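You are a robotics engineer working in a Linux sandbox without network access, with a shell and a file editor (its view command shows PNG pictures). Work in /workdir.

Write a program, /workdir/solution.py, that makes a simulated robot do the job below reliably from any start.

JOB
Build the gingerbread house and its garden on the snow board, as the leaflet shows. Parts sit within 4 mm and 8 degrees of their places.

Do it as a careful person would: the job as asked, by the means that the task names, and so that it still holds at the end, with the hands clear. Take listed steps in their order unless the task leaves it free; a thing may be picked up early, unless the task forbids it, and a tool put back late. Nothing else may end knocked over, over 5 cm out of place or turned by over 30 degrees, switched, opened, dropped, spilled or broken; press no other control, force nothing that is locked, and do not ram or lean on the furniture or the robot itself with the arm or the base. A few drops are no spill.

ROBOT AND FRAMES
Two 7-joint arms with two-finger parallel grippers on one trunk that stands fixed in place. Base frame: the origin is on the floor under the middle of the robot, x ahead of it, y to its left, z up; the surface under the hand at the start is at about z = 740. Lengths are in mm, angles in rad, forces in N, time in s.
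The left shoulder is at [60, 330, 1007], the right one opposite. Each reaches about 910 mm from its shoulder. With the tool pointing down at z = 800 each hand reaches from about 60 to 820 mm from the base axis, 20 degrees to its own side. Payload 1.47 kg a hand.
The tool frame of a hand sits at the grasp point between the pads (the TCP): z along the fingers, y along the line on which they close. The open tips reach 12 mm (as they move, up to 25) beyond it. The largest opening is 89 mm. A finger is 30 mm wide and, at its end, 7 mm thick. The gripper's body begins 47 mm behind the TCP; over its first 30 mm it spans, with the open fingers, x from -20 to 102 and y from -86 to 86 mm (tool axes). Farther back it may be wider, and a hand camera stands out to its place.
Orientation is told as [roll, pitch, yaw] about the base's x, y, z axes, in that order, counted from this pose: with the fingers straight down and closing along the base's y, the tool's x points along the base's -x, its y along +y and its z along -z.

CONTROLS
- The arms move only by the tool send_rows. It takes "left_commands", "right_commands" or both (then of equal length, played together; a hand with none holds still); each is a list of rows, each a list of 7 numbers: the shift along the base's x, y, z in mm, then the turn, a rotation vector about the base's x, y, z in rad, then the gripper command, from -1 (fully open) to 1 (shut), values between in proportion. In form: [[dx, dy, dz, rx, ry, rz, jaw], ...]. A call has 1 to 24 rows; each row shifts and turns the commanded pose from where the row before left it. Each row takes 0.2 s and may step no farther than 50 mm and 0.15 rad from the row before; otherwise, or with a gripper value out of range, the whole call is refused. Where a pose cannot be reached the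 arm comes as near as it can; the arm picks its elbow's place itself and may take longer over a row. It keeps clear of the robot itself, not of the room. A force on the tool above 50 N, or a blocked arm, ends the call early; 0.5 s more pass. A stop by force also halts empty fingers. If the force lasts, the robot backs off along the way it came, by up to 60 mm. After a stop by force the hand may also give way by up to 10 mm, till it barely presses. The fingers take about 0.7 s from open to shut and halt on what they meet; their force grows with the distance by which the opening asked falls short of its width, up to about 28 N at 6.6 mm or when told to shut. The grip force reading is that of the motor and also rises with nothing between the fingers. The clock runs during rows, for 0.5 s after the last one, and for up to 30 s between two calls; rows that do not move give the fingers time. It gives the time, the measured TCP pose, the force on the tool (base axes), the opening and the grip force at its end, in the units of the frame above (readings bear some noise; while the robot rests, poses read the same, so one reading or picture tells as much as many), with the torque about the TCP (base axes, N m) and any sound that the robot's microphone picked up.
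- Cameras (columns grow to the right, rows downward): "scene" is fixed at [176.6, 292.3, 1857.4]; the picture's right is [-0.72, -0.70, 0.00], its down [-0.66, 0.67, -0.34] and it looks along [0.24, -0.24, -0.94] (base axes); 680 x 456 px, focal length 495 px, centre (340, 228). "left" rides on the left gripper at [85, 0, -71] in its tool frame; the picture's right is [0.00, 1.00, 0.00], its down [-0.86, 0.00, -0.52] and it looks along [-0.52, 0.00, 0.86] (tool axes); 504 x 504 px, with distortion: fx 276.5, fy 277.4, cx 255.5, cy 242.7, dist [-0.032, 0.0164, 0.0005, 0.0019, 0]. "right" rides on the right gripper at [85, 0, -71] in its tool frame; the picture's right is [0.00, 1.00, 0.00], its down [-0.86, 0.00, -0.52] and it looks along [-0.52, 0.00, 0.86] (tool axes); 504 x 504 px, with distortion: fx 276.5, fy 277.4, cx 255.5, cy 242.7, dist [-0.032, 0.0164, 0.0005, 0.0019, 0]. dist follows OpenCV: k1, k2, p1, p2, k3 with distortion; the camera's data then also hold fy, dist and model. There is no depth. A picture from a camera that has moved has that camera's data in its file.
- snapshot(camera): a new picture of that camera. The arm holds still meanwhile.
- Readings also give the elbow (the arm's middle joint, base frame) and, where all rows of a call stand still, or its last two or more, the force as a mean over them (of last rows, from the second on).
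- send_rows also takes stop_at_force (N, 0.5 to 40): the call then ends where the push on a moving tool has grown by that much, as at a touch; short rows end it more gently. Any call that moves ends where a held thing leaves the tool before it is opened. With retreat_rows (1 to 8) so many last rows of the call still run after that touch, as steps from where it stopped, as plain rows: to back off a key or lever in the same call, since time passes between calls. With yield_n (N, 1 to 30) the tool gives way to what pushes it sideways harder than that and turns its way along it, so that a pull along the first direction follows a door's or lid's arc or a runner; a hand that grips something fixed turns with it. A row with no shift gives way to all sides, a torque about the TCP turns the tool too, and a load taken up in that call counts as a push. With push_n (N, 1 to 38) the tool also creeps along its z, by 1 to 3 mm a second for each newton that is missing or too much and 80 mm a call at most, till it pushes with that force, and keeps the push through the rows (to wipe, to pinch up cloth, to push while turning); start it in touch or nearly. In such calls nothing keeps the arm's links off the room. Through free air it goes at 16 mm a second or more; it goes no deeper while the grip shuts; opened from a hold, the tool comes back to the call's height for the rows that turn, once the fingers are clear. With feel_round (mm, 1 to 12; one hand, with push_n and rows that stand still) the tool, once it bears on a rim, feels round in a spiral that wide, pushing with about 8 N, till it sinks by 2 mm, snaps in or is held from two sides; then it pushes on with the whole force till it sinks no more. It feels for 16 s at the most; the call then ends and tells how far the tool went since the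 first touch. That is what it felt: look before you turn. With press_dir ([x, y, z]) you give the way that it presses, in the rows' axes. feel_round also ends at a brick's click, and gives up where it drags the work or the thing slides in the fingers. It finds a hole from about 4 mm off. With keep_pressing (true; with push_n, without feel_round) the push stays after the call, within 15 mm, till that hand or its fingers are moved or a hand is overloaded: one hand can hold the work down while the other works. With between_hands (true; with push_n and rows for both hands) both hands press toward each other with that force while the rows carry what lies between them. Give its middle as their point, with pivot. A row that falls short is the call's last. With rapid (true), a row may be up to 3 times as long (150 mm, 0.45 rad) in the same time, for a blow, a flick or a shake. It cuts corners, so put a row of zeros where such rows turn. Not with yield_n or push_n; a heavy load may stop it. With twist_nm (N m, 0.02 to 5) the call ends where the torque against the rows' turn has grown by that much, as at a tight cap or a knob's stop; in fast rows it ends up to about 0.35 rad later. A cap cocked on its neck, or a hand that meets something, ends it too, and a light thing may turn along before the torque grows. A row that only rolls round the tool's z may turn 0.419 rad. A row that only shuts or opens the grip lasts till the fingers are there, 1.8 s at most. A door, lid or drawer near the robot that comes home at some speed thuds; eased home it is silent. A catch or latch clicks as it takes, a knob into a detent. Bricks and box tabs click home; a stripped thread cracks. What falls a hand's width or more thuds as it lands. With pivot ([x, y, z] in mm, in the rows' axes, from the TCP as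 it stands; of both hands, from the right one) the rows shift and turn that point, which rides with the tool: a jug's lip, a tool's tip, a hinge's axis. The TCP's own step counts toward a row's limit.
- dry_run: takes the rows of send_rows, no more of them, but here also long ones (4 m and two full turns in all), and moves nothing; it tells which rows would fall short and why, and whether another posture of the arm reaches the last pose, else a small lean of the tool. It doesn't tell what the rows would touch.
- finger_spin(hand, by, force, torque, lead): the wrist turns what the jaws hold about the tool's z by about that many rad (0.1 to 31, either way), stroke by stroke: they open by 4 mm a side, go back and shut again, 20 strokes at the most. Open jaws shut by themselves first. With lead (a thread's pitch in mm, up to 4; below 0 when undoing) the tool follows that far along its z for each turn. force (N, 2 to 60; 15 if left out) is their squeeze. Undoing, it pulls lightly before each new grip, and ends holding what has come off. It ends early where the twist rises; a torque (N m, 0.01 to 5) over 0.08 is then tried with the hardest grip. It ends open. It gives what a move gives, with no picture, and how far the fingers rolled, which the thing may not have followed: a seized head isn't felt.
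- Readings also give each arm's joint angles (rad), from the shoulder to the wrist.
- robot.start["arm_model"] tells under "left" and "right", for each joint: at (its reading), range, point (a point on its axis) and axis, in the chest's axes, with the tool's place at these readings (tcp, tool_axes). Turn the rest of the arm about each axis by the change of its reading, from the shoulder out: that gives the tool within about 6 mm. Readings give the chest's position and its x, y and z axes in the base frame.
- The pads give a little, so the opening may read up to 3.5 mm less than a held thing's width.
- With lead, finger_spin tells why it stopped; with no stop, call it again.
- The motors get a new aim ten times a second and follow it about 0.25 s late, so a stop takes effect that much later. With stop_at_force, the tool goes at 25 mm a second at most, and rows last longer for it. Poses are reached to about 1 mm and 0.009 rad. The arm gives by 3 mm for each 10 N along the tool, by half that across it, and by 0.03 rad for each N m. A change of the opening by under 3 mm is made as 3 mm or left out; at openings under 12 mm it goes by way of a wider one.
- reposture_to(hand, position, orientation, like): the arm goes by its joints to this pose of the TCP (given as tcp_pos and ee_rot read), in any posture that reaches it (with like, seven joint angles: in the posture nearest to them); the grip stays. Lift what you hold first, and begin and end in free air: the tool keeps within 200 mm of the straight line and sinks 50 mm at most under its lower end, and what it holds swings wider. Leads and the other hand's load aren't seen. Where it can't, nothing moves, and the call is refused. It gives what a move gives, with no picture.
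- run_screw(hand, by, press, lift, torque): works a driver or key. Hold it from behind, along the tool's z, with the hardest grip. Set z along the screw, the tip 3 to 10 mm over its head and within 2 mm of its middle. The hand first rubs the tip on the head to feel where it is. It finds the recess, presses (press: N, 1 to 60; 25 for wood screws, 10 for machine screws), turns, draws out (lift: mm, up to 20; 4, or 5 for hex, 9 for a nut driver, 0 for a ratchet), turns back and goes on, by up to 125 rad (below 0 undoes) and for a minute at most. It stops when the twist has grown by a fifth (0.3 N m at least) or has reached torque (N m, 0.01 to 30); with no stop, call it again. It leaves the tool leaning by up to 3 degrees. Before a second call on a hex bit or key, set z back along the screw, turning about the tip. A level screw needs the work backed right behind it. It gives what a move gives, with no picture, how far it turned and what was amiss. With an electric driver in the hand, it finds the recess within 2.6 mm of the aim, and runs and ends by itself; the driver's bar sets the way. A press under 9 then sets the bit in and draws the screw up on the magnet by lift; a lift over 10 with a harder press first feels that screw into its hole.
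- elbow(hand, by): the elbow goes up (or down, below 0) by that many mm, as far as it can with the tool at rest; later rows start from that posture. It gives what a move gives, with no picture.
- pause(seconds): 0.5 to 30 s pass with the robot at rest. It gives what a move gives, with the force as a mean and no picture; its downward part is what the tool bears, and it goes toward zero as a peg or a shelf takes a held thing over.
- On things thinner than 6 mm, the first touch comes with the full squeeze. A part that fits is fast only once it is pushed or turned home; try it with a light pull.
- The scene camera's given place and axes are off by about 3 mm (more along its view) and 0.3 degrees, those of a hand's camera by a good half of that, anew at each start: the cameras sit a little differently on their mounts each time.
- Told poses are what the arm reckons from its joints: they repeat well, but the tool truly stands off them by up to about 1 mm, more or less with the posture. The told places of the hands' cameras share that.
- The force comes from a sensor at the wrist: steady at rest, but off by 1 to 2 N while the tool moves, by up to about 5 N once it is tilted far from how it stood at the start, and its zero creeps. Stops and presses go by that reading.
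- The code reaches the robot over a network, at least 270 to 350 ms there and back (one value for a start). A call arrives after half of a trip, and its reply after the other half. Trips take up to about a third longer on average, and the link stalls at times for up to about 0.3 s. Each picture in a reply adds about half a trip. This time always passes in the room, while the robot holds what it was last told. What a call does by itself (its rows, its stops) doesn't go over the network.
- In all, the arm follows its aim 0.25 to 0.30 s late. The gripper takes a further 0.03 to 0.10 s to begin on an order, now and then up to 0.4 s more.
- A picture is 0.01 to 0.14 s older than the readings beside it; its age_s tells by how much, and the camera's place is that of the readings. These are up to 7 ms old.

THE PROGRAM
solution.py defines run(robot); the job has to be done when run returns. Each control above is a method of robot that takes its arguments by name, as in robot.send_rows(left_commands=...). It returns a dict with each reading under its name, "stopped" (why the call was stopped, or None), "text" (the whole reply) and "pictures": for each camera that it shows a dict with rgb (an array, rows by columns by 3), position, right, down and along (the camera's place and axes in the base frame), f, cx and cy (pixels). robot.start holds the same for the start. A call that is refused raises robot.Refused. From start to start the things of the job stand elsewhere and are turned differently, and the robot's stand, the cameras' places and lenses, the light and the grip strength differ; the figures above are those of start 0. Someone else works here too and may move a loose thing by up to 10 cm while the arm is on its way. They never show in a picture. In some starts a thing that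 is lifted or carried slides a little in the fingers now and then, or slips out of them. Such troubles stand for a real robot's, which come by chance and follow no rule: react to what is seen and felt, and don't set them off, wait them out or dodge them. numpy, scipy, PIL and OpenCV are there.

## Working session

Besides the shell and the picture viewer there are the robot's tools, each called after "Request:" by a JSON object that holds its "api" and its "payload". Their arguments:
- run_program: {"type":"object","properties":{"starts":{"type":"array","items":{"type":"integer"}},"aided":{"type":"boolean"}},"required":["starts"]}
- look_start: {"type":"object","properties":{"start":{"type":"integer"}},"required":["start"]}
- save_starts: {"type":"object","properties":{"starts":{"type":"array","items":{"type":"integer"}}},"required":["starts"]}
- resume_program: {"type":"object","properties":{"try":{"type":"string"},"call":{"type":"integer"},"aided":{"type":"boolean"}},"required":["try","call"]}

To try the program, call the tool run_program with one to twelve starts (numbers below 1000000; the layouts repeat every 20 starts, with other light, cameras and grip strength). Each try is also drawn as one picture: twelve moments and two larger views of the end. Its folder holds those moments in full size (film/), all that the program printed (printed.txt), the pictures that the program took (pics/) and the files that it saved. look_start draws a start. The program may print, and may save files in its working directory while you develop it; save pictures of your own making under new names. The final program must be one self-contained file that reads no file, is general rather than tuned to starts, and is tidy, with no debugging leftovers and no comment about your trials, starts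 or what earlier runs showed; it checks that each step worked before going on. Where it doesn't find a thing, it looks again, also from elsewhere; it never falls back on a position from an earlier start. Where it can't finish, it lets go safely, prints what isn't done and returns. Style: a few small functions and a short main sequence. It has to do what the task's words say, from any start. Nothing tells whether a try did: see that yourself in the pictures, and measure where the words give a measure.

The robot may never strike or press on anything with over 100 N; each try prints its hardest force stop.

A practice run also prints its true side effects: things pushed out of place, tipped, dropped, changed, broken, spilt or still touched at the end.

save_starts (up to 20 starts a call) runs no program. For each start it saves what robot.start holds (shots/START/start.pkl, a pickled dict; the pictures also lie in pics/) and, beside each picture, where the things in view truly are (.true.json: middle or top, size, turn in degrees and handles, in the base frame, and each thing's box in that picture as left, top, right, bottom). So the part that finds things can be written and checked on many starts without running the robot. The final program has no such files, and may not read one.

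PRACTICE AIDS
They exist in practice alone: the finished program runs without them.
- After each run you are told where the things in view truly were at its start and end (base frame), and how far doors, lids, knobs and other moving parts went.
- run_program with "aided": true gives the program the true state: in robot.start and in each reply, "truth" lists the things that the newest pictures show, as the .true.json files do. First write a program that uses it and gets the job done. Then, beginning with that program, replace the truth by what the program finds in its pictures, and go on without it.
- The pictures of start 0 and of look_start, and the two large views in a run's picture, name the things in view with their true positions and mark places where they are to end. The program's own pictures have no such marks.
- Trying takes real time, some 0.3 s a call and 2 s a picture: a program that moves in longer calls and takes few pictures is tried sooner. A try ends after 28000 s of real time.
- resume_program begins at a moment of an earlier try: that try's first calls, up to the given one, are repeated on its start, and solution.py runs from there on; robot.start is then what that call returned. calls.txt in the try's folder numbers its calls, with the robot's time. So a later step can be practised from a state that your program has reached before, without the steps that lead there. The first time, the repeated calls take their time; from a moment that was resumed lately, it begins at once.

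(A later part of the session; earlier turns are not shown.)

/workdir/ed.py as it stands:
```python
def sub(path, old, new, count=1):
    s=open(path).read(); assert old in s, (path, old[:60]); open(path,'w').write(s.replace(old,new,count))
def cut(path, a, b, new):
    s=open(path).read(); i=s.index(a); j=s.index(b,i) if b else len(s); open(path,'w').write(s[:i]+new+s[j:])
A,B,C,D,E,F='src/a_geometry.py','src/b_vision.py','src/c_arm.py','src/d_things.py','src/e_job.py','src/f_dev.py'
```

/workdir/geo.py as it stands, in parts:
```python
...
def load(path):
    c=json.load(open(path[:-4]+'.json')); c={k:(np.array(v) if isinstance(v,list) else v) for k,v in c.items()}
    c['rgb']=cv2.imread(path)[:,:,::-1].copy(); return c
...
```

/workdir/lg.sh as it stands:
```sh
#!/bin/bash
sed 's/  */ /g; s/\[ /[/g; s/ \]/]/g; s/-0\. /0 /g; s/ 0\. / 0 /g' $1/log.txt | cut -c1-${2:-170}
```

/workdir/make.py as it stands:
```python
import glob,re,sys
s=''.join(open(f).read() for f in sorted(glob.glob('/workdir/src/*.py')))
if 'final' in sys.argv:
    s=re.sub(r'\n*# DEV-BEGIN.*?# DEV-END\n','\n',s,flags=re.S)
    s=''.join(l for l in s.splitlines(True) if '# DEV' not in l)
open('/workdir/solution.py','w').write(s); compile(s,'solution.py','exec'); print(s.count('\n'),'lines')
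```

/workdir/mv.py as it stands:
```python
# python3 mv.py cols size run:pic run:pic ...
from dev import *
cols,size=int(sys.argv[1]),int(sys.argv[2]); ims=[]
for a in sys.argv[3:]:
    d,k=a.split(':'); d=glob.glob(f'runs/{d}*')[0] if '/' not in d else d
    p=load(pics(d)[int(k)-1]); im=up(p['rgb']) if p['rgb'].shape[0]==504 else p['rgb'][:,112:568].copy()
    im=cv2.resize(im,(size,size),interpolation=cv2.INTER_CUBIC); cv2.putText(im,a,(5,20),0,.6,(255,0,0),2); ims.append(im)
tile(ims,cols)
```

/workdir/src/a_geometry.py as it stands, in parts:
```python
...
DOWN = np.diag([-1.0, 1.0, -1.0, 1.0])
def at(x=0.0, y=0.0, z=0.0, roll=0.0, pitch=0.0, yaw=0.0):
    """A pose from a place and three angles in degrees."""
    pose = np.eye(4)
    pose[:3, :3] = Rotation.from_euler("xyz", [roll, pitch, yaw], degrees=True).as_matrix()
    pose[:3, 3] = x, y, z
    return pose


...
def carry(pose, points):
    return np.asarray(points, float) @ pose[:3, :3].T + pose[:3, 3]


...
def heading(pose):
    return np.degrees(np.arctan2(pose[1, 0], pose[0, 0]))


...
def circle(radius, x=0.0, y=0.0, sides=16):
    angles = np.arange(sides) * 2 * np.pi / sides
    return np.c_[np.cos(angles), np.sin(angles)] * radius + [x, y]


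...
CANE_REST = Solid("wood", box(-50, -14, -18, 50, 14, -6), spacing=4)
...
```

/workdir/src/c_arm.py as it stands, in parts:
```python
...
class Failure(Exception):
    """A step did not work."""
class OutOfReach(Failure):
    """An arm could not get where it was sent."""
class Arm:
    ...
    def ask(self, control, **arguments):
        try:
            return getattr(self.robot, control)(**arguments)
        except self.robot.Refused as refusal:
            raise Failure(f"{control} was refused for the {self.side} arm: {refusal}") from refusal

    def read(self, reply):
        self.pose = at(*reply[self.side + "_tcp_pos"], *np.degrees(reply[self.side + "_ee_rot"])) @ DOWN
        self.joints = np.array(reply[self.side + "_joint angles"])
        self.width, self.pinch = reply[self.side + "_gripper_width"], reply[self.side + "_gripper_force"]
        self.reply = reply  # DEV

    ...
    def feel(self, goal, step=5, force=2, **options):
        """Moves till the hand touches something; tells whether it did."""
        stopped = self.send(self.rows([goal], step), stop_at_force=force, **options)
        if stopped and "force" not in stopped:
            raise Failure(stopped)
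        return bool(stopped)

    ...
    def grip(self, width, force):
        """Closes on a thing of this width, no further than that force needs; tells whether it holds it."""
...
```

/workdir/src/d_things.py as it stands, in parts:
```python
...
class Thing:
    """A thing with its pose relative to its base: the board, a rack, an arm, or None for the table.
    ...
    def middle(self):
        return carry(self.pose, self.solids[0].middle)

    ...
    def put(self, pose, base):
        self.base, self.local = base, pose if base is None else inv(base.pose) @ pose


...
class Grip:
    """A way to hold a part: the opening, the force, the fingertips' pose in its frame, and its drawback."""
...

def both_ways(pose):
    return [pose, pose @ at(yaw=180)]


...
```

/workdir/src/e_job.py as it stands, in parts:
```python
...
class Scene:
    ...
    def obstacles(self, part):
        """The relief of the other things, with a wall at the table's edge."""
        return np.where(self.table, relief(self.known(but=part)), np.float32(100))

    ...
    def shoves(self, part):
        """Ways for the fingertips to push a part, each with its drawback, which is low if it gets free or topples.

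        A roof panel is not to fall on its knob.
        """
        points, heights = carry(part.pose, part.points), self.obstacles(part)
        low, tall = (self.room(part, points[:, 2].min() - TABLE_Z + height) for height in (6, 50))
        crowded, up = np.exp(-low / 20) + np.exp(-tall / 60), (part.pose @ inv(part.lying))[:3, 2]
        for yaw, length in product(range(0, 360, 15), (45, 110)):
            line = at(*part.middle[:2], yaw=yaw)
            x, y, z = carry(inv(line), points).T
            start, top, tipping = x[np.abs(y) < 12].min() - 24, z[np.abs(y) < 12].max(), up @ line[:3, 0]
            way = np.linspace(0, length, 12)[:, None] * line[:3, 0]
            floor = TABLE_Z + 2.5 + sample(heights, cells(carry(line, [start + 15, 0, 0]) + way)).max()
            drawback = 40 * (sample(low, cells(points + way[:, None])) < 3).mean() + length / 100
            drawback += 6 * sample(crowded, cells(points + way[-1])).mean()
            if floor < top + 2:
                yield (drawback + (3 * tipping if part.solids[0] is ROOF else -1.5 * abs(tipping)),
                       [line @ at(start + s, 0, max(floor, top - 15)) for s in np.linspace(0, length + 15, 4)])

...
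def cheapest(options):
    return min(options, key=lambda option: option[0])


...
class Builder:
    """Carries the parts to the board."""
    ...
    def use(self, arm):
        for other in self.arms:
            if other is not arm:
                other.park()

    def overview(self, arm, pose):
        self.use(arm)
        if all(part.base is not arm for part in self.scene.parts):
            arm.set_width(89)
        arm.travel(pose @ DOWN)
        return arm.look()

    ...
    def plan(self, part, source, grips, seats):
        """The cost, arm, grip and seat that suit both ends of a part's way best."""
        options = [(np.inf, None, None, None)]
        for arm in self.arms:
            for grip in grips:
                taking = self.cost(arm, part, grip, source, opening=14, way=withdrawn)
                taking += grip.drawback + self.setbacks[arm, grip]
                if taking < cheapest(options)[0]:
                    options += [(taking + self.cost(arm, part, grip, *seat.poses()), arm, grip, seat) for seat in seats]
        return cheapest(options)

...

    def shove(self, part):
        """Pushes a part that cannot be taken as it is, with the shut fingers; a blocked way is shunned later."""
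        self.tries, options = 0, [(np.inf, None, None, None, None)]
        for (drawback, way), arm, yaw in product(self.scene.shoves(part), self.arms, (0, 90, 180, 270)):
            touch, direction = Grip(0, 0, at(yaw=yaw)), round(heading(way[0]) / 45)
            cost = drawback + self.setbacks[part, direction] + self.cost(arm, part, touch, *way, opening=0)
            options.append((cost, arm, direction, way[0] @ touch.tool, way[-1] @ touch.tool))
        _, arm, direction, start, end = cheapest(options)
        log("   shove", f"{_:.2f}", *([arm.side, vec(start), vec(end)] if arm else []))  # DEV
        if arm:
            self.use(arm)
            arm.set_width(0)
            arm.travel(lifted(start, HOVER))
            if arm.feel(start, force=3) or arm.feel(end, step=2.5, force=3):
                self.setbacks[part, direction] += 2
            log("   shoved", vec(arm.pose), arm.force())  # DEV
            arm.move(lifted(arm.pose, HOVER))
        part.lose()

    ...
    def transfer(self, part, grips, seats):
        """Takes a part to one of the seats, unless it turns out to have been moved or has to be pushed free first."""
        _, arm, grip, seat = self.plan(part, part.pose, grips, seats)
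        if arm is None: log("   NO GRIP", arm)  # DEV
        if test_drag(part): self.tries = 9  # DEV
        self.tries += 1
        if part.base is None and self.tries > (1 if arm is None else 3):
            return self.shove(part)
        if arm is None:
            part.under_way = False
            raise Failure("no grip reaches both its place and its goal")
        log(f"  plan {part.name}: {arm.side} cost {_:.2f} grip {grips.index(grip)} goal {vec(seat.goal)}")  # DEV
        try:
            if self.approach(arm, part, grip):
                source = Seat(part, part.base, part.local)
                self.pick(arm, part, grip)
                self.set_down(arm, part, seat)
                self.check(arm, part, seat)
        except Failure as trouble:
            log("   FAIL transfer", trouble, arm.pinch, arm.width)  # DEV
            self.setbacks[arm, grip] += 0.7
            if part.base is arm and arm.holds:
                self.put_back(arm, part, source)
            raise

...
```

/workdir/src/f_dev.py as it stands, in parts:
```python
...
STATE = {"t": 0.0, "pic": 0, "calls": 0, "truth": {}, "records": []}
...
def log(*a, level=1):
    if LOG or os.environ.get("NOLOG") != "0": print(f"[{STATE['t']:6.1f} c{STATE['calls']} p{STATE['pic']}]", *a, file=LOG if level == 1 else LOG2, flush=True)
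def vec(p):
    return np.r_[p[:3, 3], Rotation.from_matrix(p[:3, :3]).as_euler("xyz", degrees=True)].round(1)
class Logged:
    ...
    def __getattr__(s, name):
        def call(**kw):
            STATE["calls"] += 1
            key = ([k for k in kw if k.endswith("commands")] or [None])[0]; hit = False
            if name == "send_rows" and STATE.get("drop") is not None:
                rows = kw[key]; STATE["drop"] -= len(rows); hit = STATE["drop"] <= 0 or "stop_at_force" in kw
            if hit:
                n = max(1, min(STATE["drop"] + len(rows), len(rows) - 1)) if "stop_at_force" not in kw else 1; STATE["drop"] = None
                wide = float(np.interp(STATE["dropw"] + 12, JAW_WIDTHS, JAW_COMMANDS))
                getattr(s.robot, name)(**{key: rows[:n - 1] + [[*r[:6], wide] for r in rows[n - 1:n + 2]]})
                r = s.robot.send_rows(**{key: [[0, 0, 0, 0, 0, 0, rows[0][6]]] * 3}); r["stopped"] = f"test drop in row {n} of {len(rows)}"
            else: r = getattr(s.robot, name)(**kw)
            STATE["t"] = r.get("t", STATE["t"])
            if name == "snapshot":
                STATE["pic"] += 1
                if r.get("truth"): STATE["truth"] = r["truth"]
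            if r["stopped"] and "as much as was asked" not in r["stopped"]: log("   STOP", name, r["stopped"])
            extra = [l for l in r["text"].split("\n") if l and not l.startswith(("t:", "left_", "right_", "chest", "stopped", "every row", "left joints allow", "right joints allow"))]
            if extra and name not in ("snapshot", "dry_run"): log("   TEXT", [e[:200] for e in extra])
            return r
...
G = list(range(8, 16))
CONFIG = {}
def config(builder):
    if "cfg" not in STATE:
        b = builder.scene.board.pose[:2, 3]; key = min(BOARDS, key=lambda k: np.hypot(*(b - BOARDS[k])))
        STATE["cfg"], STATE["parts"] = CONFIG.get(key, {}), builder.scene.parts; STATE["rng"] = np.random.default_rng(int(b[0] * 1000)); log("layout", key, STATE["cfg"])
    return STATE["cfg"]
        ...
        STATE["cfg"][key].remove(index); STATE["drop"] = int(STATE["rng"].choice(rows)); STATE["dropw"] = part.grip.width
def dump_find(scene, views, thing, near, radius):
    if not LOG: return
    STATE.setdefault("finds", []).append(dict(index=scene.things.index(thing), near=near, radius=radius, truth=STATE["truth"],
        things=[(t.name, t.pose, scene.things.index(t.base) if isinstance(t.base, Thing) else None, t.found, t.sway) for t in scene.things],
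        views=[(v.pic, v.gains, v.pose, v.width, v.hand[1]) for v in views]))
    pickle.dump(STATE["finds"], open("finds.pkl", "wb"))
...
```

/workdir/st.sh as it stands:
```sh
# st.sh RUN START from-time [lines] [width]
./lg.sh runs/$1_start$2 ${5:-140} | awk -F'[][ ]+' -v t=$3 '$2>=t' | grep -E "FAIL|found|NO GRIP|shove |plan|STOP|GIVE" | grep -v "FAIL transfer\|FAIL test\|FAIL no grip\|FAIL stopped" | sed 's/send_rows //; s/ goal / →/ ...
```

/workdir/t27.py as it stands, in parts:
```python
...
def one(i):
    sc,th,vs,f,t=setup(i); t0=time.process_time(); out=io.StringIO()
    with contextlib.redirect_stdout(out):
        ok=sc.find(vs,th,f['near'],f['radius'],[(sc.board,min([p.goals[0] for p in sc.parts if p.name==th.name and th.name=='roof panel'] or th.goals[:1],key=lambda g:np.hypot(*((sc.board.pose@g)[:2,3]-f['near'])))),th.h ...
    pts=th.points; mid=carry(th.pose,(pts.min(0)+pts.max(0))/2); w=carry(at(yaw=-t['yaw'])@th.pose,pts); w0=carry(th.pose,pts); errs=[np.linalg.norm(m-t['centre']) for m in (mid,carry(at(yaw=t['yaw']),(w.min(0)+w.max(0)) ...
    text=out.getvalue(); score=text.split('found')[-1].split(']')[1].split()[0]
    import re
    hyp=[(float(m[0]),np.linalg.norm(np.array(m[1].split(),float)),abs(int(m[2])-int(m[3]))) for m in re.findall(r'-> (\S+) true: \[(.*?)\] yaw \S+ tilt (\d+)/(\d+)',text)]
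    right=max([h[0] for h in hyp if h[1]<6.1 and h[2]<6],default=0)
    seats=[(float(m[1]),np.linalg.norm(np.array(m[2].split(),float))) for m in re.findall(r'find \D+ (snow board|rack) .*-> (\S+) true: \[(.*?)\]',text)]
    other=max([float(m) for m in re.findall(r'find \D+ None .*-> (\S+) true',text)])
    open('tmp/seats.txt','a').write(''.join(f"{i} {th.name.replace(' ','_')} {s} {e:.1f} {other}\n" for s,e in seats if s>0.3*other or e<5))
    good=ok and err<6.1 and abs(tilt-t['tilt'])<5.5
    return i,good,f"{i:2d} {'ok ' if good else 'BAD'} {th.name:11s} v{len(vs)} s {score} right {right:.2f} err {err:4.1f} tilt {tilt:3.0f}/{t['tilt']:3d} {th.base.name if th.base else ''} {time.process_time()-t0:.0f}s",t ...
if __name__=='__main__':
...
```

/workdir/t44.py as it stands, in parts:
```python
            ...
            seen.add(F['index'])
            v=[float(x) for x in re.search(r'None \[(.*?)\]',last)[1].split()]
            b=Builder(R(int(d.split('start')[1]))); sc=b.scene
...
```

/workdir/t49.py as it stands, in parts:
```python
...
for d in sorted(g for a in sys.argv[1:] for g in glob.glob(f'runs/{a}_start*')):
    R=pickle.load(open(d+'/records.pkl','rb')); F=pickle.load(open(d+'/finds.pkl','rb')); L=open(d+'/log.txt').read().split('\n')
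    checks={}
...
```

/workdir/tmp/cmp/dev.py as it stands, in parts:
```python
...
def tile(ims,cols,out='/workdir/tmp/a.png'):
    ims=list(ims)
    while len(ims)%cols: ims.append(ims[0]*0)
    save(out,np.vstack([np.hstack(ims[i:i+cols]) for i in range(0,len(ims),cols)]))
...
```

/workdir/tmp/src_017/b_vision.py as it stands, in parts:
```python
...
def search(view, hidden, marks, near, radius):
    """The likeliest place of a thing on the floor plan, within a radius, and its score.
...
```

```bash
cd /workdir && export OMP_NUM_THREADS=1 && python3 ev.py 031 | cut -c1-150; ./st.sh 031 262 1100 22 160; echo; ./st.sh 031 256 1050 24 170
```

```text
031_start256 OK  1704.1 s fails 12 thuds 0 | 
031_start257 OK  1301.7 s fails 0 thuds 0 | red lol-27 [-3, 1, 0] tilt 7
031_start258 OK  1355.9 s fails 2 thuds 2 | 
031_start259 OK  1260.0 s fails 2 thuds 0 | 
031_start260 OK  1304.4 s fails 2 thuds 0 | 
031_start261 OK  1216.5 s fails 0 thuds 0 | 
031_start262 BAD 2187.9 s fails 11 thuds 2 | yellow +27 [-4, 184, -16] tilt 116
031_start263 OK  1225.0 s fails 0 thuds 0 | 
031_start264 OK  1222.0 s fails 0 thuds 0 | 
031_start265 OK  1432.7 s fails 8 thuds 0 | 
031_start266 OK  1229.5 s fails 0 thuds 0 | 
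031_start271 OK  1228.6 s fails 0 thuds 0 | 
[1162.0 c535 p62] plan yellow lollipop: left cost 1.63 grip 2 →[640. 220. 751. 0 78. -135.]
[1230.1 c559 p63] plan yellow lollipop: left cost 2.99 grip 1 →[27. -80. 32. 0 0. 90.]
[1268.5 c579 p64] STOP stopped in row 16 : the held thing left the tool; the commanded pose is now the measured one
[1296.0 c595 p67] found yellow lollipop None [533. 13.9 779.4 0 44.2 -26.4] 0.29 true: [-2.8 0.6 -14.6] yaw -43 tilt 116/44
[1296.0 c595 p67] NO GRIP None
[1343.7 c611 p70] found yellow lollipop None [524. 13.8 749.9 180. 66.6 133.8] 0.35 true: [-1.9 -0.9 -2.1] yaw -23 tilt 116/113
[1343.7 c611 p70] NO GRIP None
[1343.7 c611 p70] shove inf
[1397.5 c626 p73] found yellow lollipop None [523.8 13.8 749.1 180. 58.8 132.] 0.36 true: [-0.1 -1.3 -2.4] yaw -21 tilt 116/121
[1397.5 c626 p73] NO GRIP None
[1442.6 c641 p76] found yellow lollipop None [525. 6.2 769.8 0 49.2 -59.6] 0.42 true: [-6.8 -1.7 -7.7] yaw -9 tilt 116/49
[1442.6 c641 p76] NO GRIP None
[1442.6 c641 p76] shove inf
[1497.1 c656 p79] found yellow lollipop None [523. 14.5 749.2 180. 57.8 130.3] 0.31 true: [-0.2 -1.6 -1.5] yaw -19 tilt 116/122
[1497.1 c656 p79] NO GRIP None
[1540.0 c671 p82] found yellow lollipop None [523.8 14.3 749. 180. 57.4 130.9] 0.32 true: [0.1 -1.9 -2.2] yaw -20 tilt 116/123
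[1540.0 c671 p82] NO GRIP None
[1540.0 c671 p82] shove inf
[1597.1 c687 p85] found yellow lollipop None [524.3 14. 749.7 180. 55.6 131.7] 0.31 true: [1.6 -1.8 -2.2] yaw -21 tilt 116/124
[1597.1 c687 p85] NO GRIP None
[1639.5 c702 p88] found yellow lollipop None [524.2 13.4 750.8 180. 30.4 145.7] 0.27 true: [10.2 2.7 1.1] yaw -35 tilt 116/150
[1639.5 c702 p88] NO GRIP None

[1059.0 c502 p62] plan yellow lollipop: left cost 4.36 grip 0 →[27. -80. 32. 0 0. 90.]
[1073.8 c509 p62] FAIL reposture_to was refused for the left arm: it found no way there; nothing moved true: [-0.5 -0.4 -1.5] yaw 88 tilt 78/78
[1100.3 c525 p65] found yellow lollipop None [240.2 -302.7 751.4 0 78. 163.8] 0.71 true: [-0.2 0.7 -0.5] yaw 87 tilt 78/78
[1100.3 c525 p65] plan yellow lollipop: left cost 5.09 grip 1 →[27. -80. 32. 0 0. 90.]
[1118.2 c531 p65] FAIL reposture_to was refused for the left arm: it found no way there; nothing moved true: [-0.2 0.7 -0.5] yaw 87 tilt 78/78
[1143.5 c547 p68] found yellow lollipop None [239.8 -301.8 750.8 0 78. 162.1] 0.54 true: [-0.8 0.9 -0.9] yaw 89 tilt 78/78
[1143.5 c547 p68] plan yellow lollipop: left cost 4.97 grip 0 →[27. -80. 32. 0 0. 90.]
[1160.3 c553 p68] FAIL reposture_to was refused for the left arm: it found no way there; nothing moved true: [-0.8 0.9 -0.9] yaw 89 tilt 78/78
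[1188.4 c569 p71] found yellow lollipop None [240. -302. 751.6 0 78.1 164.1] 0.71 true: [0 1.4 -0.8] yaw 87 tilt 78/78
[1188.4 c569 p71] shove 9.50 left [206.4 -311. 771.8 180. 0 -75.] [327.1 -278.7 771.8 180. 0 -75.]
[1282.1 c598 p74] found yellow lollipop None [351.1 -290.9 750. 0 77.9 155.8] 0.61 true: [-1.5 0.4 0.] yaw 87 tilt 78/78
[1282.1 c598 p74] plan yellow lollipop: left cost 4.87 grip 1 →[27. -80. 32. 0 0. 90.]
[1307.2 c605 p74] FAIL the left arm does not get there true: [-1.5 0.4 0.] yaw 87 tilt 78/78
[1349.5 c627 p77] found yellow lollipop None [351.4 -290.8 750.8 0 77.9 156.] 0.73 true: [-0.6 0.7 0.1] yaw 87 tilt 78/78
[1349.5 c627 p77] plan yellow lollipop: left cost 5.44 grip 0 →[27. -80. 32. 0 0. 90.]
[1375.5 c634 p77] FAIL the left arm does not get there true: [-0.6 0.7 0.1] yaw 87 tilt 78/78
[1419.8 c656 p80] found yellow lollipop None [351.2 -291. 750.5 0 78. 154.6] 0.64 true: [-0.9 0 0.] yaw 88 tilt 78/78
[1419.8 c656 p80] plan yellow lollipop: right cost 4.59 grip 0 →[27. -80. 32. 0 0. 60.]
[1443.7 c661 p80] FAIL the right arm does not get there true: [-0.9 0 0.] yaw 88 tilt 78/78
[1476.7 c679 p83] found yellow lollipop None [351.1 -290.8 750.1 0 77.9 155.7] 0.76 true: [-1.4 0.4 -0.1] yaw 87 tilt 78/78
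[1476.7 c679 p83] shove 1.38 right [342. -257.1 770.4 -180. 0 -75.] [357.6 -315. 770.4 -180. 0 -75.]
[1560.0 c703 p86] found yellow lollipop None [348.8 -339.5 750. 0 77.9 -176.2] 0.76 true: [-1.6 -0.3 -0.8] yaw -79 tilt 79/78
[1560.0 c703 p86] plan yellow lollipop: right cost 2.02 grip 4 →[400. -440. 751. 0 78. -135.]
[1629.0 c722 p87] plan yellow lollipop: right cost 2.81 grip 1 →[27. -80. 32. 0 0. 60.]
```

```bash
cd /workdir && export OMP_NUM_THREADS=1 && ./lg.sh runs/031_start256 230 | awk -F'[][ ]+' '($2>=1059 && $2<=1075) || ($2>=1282 && $2<=1308) || ($2>=1419 && $2<=1444)' | grep -v "==\|found" | cut -c1-230; ./lg.sh runs/031_start262 200 | awk -F'[][ ]+' '$2>=1230 && $2<=1270' | grep -v "==\|found" | cut -c1-200;  NOLOG=0 python3 mv.py 3 440 031_start262:65 031_start262:66 031_start262:67 031_start262:68 031_start262:69 031_start262:70
```

```text
[1059.0 c502 p62] fit snow board d [-0.4 0.7 0 0 0.1 0.1] share 0.99 n 381 
[1059.0 c502 p62] fit red lollipop d [-1.6 -0.1 1.6 4. -3.5 -0.3] share 0.47 n 101 true: [0.9 -1.5 -1.] yaw 78 tilt 0/5
[1059.0 c502 p62] plan yellow lollipop: left cost 4.36 grip 0 goal [27. -80. 32. 0 0. 90.]
[1073.8 c508 p62] reposture: [-0.19 -0.62 -0.32 2.18 -0.19 1.56 -0.28] [1.79 0.68 -0.35 1.71 -1.05 0.75 2.04]
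[1282.1 c598 p74] plan yellow lollipop: left cost 4.87 grip 1 goal [27. -80. 32. 0 0. 90.]
[1299.9 c603 p74] reposture: [-0.45 -0.59 -0.15 2.19 -0.09 1.53 0.12] [1.58 0.67 -0.43 1.74 -0.85 0.39 1.61]
[1307.2 c605 p74] TEXT ['left hand out of reach, approached as far as the arm can: row 8 (row 8: the arm would meet the other arm; short by 7.0 mm and 0.0 rad)']
[1307.2 c605 p74] FAIL transfer the left arm does not get there 0.0 35.9
[1307.2 c605 p74] FAIL the left arm does not get there true: [-1.5 0.4 0.] yaw 87 tilt 78/78
[1419.8 c656 p80] fit garden rack d [1.3 -0.9 -0.1 0 -0.1 0.2] share 0.99 n 190 
[1419.8 c656 p80] plan yellow lollipop: right cost 4.59 grip 0 goal [27. -80. 32. 0 0. 60.]
[1436.2 c659 p80] reposture: [0.98 -0.7 -0.43 2.38 -0.28 1.42 -2.07] [0.36 -0.6 0.16 3.15 -1.6 0.62 2.38]
[1443.7 c661 p80] TEXT ['right hand out of reach, approached as far as the arm can: row 8 (row 8: joint 4 at its end (1 is at the shoulder); short by 10.0 mm and 0.0 rad)']
[1443.7 c661 p80] FAIL transfer the right arm does not get there 0.1 35.9
[1443.7 c661 p80] FAIL the right arm does not get there true: [-0.9 0 0.] yaw 88 tilt 78/78
[1230.1 c559 p63] plan yellow lollipop: left cost 2.99 grip 1 goal [27. -80. 32. 0 0. 90.]
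[1244.6 c565 p64] fit yellow lollipop d [-0.2 -0.3 -0.9 -0.1 0 0.] share 0.86 n 187 true: [-0.2 1. 0.9] yaw 88 tilt 78/78
[1254.1 c570 p64] grip 0.8 width 21.6 force 8.8
[1256.7 c572 p64] grip 1.5 width 21.2 force 10.2
[1259.3 c574 p64] grip 2.2 width 21.2 force 10.3
[1262.1 c576 p64] grip 3.0 width 21.2 force 13.4
[1268.5 c579 p64] STOP send_rows stopped in row 16 (left hand): the held thing left the tool; the commanded pose is now the measured one
[1268.5 c579 p64] TEXT ['heard: thud, thud']
[1268.5 c579 p64] FAIL transfer stopped in row 16 (left hand): the held thing left the tool; the commanded pose is now the measured one 0.0 16.1
[1268.5 c579 p64] FAIL stopped in row 16 (left hand): the held thing left the tool; the commanded pose is now the measured one true: [192.9 40.6 -219.4] yaw 12 tilt 78/61
```

View /workdir/tmp/a.png

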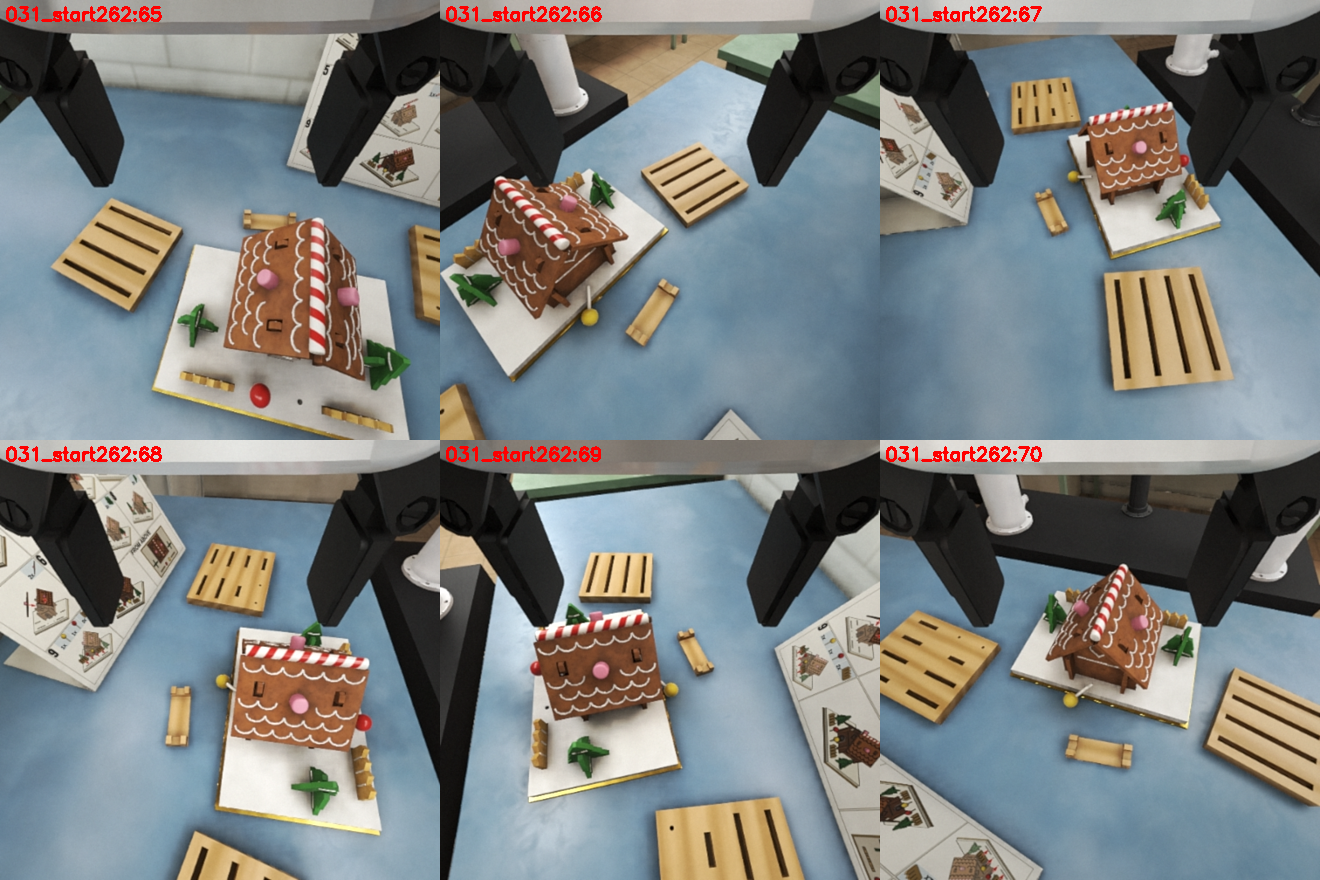

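```bash
cd /workdir && python3 - <<'E'
import glob,re,collections,numpy as np
rows=[]
for d in sorted(glob.glob('/workdir/runs/02[5-9]_*')+glob.glob('/workdir/runs/03*_*')):
    try: L=open(d+'/log.txt').read().split('\n')
    except: continue
    cur=None
    for l in L:
        if ' plan ' in l:
            cur=[float(re.search(r'cost (\S+)',l)[1]),l.split('plan ')[1].split(':')[0],d[-12:],'',l.split(': ')[1].split()[0]]; rows.append(cur)
        elif cur and 'FAIL transfer' in l: cur[3]=l.split('FAIL transfer')[1][:45]
reach=lambda r: any(k in r[3] for k in('get there','refused','fell short'))
for lo,hi in ((0,2),(2,3),(3,3.5),(3.5,4),(4,4.5),(4.5,5),(5,5.5),(5.5,99)):
    s=[r for r in rows if lo<=r[0]<hi]; print(lo,hi,len(s),'reach',sum(map(reach,s)),'other',sum(bool(r[3]) and not reach(r) and 'drop' not in r[3] and 'stopped' not in r[3] for r in s))
for r in rows:
    if reach(r): print(r)
E
```

```text
0 2 983 reach 0 other 27
2 3 136 reach 0 other 9
3 3.5 64 reach 0 other 6
3.5 4 39 reach 0 other 4
4 4.5 31 reach 2 other 2
4.5 5 6 reach 4 other 0
5 5.5 4 reach 3 other 0
5.5 99 2 reach 0 other 1
[4.4, 'yellow lollipop', '026_start196', ' reposture_to was refused for the left arm: i', 'left']
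[4.96, 'yellow lollipop', '026_start196', ' reposture_to was refused for the left arm: i', 'left']
[5.14, 'yellow lollipop', '026_start196', ' the left arm does not get there 0.1 36.1', 'left']
[4.36, 'yellow lollipop', '031_start256', ' reposture_to was refused for the left arm: i', 'left']
[5.09, 'yellow lollipop', '031_start256', ' reposture_to was refused for the left arm: i', 'left']
[4.97, 'yellow lollipop', '031_start256', ' reposture_to was refused for the left arm: i', 'left']
[4.87, 'yellow lollipop', '031_start256', ' the left arm does not get there 0.0 35.9', 'left']
[5.44, 'yellow lollipop', '031_start256', ' the left arm does not get there 0.1 35.9', 'left']
[4.59, 'yellow lollipop', '031_start256', ' the right arm does not get there 0.1 35.9', 'right']
```

```bash
cd /workdir && export OMP_NUM_THREADS=1 && cat > tmp/e93.py <<'E'
from ed import *
sub(C,'''            raise Failure(f"{control} was refused''','''            raise OutOfReach(f"{control} was refused''')
sub(E,'''                taking += grip.drawback + self.setbacks[arm, grip]''','''                taking += grip.drawback + self.setbacks[arm, grip] + self.setbacks[arm, part]''')
sub(E,'''            self.setbacks[arm, grip] += 0.7
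''','''            self.setbacks[arm, grip] += 0.7
            self.setbacks[arm, part] += isinstance(trouble, OutOfReach)
''')
sub(D,'''def both_ways(pose):''','''def touches():
    """Ways to hold the shut fingers for a push along x: upright, or leaning away from something tall."""
    leaning = [Grip(0, 0, at(yaw=yaw) @ at(x, z=9, pitch=35 * side, yaw=0), 1.5) for yaw in (0, 180) for side in (-1, 1) for x in (0,)]
    return leaning


def both_ways(pose):''')
cut(D,'''    leaning = [Grip(0, 0''','''def both_ways''','''    return [Grip(0, 0, at(yaw=yaw) @ at(shift * np.sign(lean), z=15.7 * np.sin(np.radians(abs(lean))), pitch=lean),
                 abs(lean) / 25 + abs(shift) / 10)
            for yaw in (0, 90, 180, 270) for lean in (0, 25, -25, 40, -40) for shift in ((-7, 0) if lean else [0])]


''')
cut(E,'''    def shove(self, part):''','''        log("   shove"''','''    def plan_shove(self, part):
        """The cost, arm, direction, start and end of the best push; a direction that was blocked before is shunned."""
        options = [(np.inf, None, None, None, None)]
        for (drawback, way), touch, arm in product(sorted(self.scene.shoves(part), key=lambda shove: shove[0]), touches(), self.arms):
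            direction = round(heading(way[0]) / 45)
            cost = drawback + touch.drawback + self.setbacks[part, direction] + self.setbacks[arm, part]
            if cost < cheapest(options)[0]:
                cost += self.cost(arm, part, touch, *way, opening=0)
                options = [cheapest([*options, (cost, arm, direction, way[0] @ touch.tool, way[-1] @ touch.tool)])]
        return options[0]

    def shove(self, part):
        """Pushes a part that cannot be taken as it is, with the shut fingers."""
        _, arm, direction, start, end = self.plan_shove(part)
        self.tries = 0
''')
E
PYTHONPATH=.:$PYTHONPATH python3 tmp/e93.py && cat > t47.py <<'E'
# offline: shove plans for the shoves of runs:  t47.py OUT MAX RUNDIR..
from dev import *
import re
np.set_printoptions(precision=0, suppress=True)
class R(Fake):
    Refused=ValueError
ims=[]
for d in sys.argv[3:]:
  d='runs/'+d; L=open(d+'/log.txt').read().split('\n'); FS=pickle.load(open(d+'/finds.pkl','rb')); k=-1; n_=0
  for i,l in enumerate(L):
    if '   found ' in l: k+=1; last=l
    if '   shove ' in l and 'None [' in last:
        F=FS[k]; v=[float(x) for x in re.search(r'None \[(.*?)\]',last)[1].split()]
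        b=Builder(R(int(d.split('start')[1]))); sc=b.scene
        if any('rest' in x[0] for x in F['things']): sc.things+=[Thing('rest',[CANE_REST],at()) for x in F['things'] if 'rest' in x[0]]
        for t,(n,p,bs,f,sw) in zip(sc.things,F['things']):
            t.found,t.sway=f,sw
            t.put(p,None if bs is None else sc.things[bs])
        part=sc.things[F['index']]; part.put(at(*v),None); part.found=True; part.sway=part.freedom
        sc.table=np.zeros((700,550),bool); sc.table[50:650,110:500]=True
        t0=time.process_time(); c,arm,_,a,e=b.plan_shove(part)
        print(d[5:],part.name,'was',l.split('shove')[1][:6],'now',f'{c:.1f}',*([arm.side,vec(a@DOWN),vec(e)[:2]] if arm else []),f'{time.process_time()-t0:.0f}s',flush=True)
        h=sc.obstacles(part); im=cv2.applyColorMap(np.uint8(np.clip(h*2,0,255)),cv2.COLORMAP_BONE)
        im=cv2.resize(im,None,fx=2,fy=2,interpolation=cv2.INTER_NEAREST)
        for p in carry(part.pose,part.points): cv2.circle(im,(int(p[0]),int(p[1]+700)),1,(255,int(np.clip((p[2]-740)*3,0,255)),0),-1)
        if arm:
            q=lambda p,z:(int(carry(p,[0,0,z])[0]),int(carry(p,[0,0,z])[1]+700))
            cv2.arrowedLine(im,q(a,25),q(e,25),(0,255,0),2); cv2.line(im,q(a,25),q(a,-50),(0,200,255),2)
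        x,y=part.middle[:2].astype(int); ims.append(im[y+550:y+850,x-150:x+150][::-1].copy()); n_+=1
        if n_>=int(sys.argv[2]): break
tile(ims,4,sys.argv[1])
E
grep -l "shove inf" runs/0*/log.txt; (NOLOG=0 timeout 560 python3 t47.py tmp/a.png 4 031_start262 &  NOLOG=0 timeout 560 python3 t47.py tmp/b.png 1 029_start240 029_start239 029_start234; wait)
```

```text
runs/028_start223/log.txt
runs/029_start234/log.txt
runs/029_start240/log.txt
runs/031_start262/log.txt
031_start262 yellow lollipop was  inf now 13.3 left [ 526.   67.  778.    0.  -40. -165.] [542.   9.] 37s
031_start262 yellow lollipop was  inf now 4.6 left [ 520.   64.  794.    0.  -25. -165.] [553. -57.] 6s
029_start240 side wall was  5.91  now 5.0 left [ 550.  170.  791.    0.  -25. -105.] [429. 202.] 48s
029_start239 red lollipop was  3.00  now 3.0 right [ 410. -326.  784.    0.    0.  120.] [ 473. -434.] 3s
029_start234 side wall was  9.31  now 10.0 left [ 572.  308.  807.    0.    0. -105.] [604. 429.] 15s
031_start262 yellow lollipop was  inf now 13.2 left [ 525.   70.  785.    0.  -40. -165.] [541.  12.] 40s
031_start262 yellow lollipop was  inf now 4.7 right [ 523.   56.  802.    0.  -25. -165.] [556. -64.] 11s
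```

View /workdir/tmp/a.png

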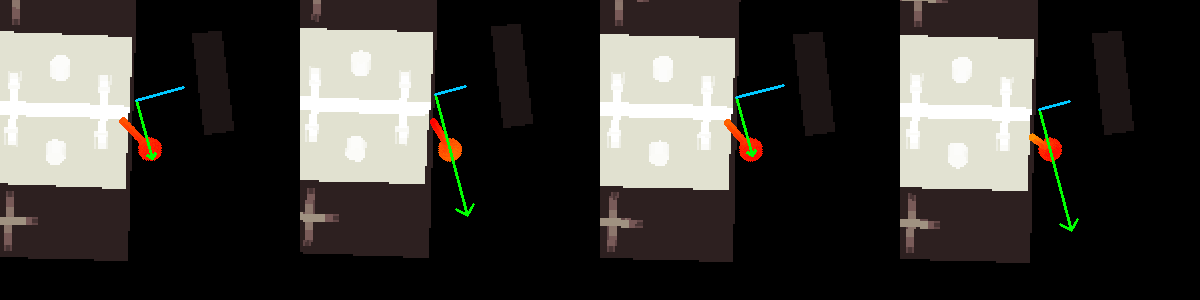

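```bash
cd /workdir && export OMP_NUM_THREADS=1 && sed 's/t0=time.process_time(); c,arm.*/print([(round(dr,1),round(heading(w[0])),round(apart(w[0],w[-1])[0]),round(w[0][2,3]),round(min(b.cost(a,part,t,*w,opening=0)+t.drawback for a in b.arms[:1] for t in touches()),1)) for dr,w in sorted(sc.shoves(part),key=lambda s:s[0])[:14]]); sys.exit()/' t47.py > tmp/t47b.py && NOLOG=0 PYTHONPATH=.:$PYTHONPATH python3 tmp/t47b.py x 1 031_start262 | sed 's/np.float[0-9]*//g'
```

```text
[((5.3), -75, 125, 749, inf), ((6.8), 15, 60, 753, inf), ((7.2), 30, 60, 746, inf), ((7.7), 45, 60, 746, inf), ((8.7), 60, 60, 746, inf), ((9.2), 75, 125, 746, inf), ((10.7), -75, 60, 749, (2.6)), ((12.7), 75, 60, 746, inf), ((13.7), -90, 125, 746, inf), ((15.5), 15, 125, 754, inf), ((16.1), 60, 125, 750, inf), ((16.3), -90, 60, 746, (1.4)), ((17.8), 90, 60, 746, (1.4)), ((18.9), 30, 125, 754, inf)]
```

```bash
cd /workdir && export OMP_NUM_THREADS=1 && cat > tmp/e94.py <<'E'
from ed import *
sub(E,"product(range(0, 360, 15), (45, 110))","product(range(0, 360, 15), (45, 75, 110))")
cut(E,'''        options = [(np.inf, None, None, None, None)]
        for (drawback, way), touch''','''    def shove(self, part):''','''        choice, shoves = (np.inf, None, None, None, None), sorted(self.scene.shoves(part), key=lambda shove: shove[0])
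        for (drawback, way), touch, arm in product(shoves, touches(), self.arms):
            direction = round(heading(way[0]) / 45)
            cost = drawback + touch.drawback + self.setbacks[part, direction]
            if cost < choice[0]:
                cost += self.cost(arm, part, touch, *way, opening=0)
                choice = cheapest([choice, (cost, arm, direction, way[0] @ touch.tool, way[-1] @ touch.tool)])
        return choice

''')
sub(E,'''        if arm:
            self.use(arm)
''','''        if arm:
            self.setbacks[part, direction] += 2
            self.use(arm)
''')
sub(E,'''            if arm.feel(start, force=3) or arm.feel(end, step=2.5, force=3):
                self.setbacks[part, direction] += 2
''','''            if not (arm.feel(start, force=3) or arm.feel(end, step=2.5, force=3)):
                self.setbacks[part, direction] = 0
''')
cut(D,'''    return [Grip(0, 0, at(yaw=yaw) @ at(shift''','''def both_ways''','''    leans = [(0, 0), *((side * lean, side * x) for side in (-1, 1) for lean in (25, 40) for x in (-7, 0))]
    return [Grip(0, 0, at(yaw=yaw) @ at(x, z=15.7 * np.sin(np.radians(abs(lean))), pitch=lean), abs(lean) / 25 + abs(x) / 10)
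            for yaw in (0, 90, 180, 270) for lean, x in leans]


''')
sub(D,"abs(lean) / 25 + abs(x) / 10)\n            for yaw in (0, 90, 180, 270) for lean, x in leans]","\n                 abs(lean) / 25 + abs(x) / 10) for yaw in (0, 90, 180, 270) for lean, x in leans]")
sub(D,"pitch=lean), \n","pitch=lean),\n")
# test drops near the house
sub(F,'''            if name == "send_rows" and STATE.get("drop") is not None:''','''            if name == "send_rows" and STATE.get("zone"):
                part, centre, radius = STATE["zone"]; rows = np.array(kw[key])
                if not isinstance(part.base, Arm) or "stop_at_force" in kw: STATE["zone"] = None
                else:
                    gaps = np.hypot(*(part.middle[:2] + np.cumsum(rows[:, :2], 0) - centre).T)
                    if gaps.min() < radius: STATE["drop"] = 1 + int(np.argmax(gaps < radius)); STATE["zone"] = None
            if name == "send_rows" and STATE.get("drop") is not None:''')
sub(F,'''def dump_find(''','''    if key == "drop" and index in STATE["cfg"].get("near", []):
        STATE["cfg"]["near"].remove(index); STATE["dropw"] = part.grip.width
        STATE["zone"] = part, carry(STATE["board"].pose, [0, 10, 0])[:2], STATE["rng"].uniform(105, 150)
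def dump_find(''')
sub(F,'''STATE["rng"] = np''','''STATE["board"] = builder.scene.board; STATE["rng"] = np''')
cut(F,'CONFIG = {','def config(','''HOUSE = [0, 1, 2, 3, 5, 6]
CONFIG = {k: dict(only=HOUSE + near, near=near, cap=2300) for k, near in {
    16: [14, 15], 17: [12, 14, 15], 18: [8, 14, 15], 19: [13, 14, 15], 0: [9, 14, 15], 1: [8, 14, 15], 2: [12, 14, 15],
    3: [8, 9, 15], 4: [12, 13, 14], 5: [8, 10, 15], 6: [9, 11, 14], 7: [12, 14, 15]}.items()}
''')
sub(F,'''CONFIG = {k: dict(only=HOUSE + near, near=near,''','''CONFIG = {k: dict(only=HOUSE + near, near=list(near),''')
E
PYTHONPATH=.:$PYTHONPATH python3 tmp/e94.py && python3 make.py && sed -n '/def touches/,/^def both/p' src/d_things.py && NOLOG=0 timeout 300 python3 t47.py tmp/a.png 1 031_start262 && cp -r src old/src_032
```

```text
1688 lines
def touches():
    """Ways to hold the shut fingers for a push along x: upright, or leaning away from something tall."""
    leans = [(0, 0), *((side * lean, side * x) for side in (-1, 1) for lean in (25, 40) for x in (-7, 0))]
    return [Grip(0, 0, at(yaw=yaw) @ at(x, z=15.7 * np.sin(np.radians(abs(lean))), pitch=lean),
                 abs(lean) / 25 + abs(x) / 10) for yaw in (0, 90, 180, 270) for lean, x in leans]


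def both_ways(pose):
031_start262 yellow lollipop was  inf now 13.3 left [ 526.   67.  778.    0.  -40. -165.] [542.   9.] 55s
```

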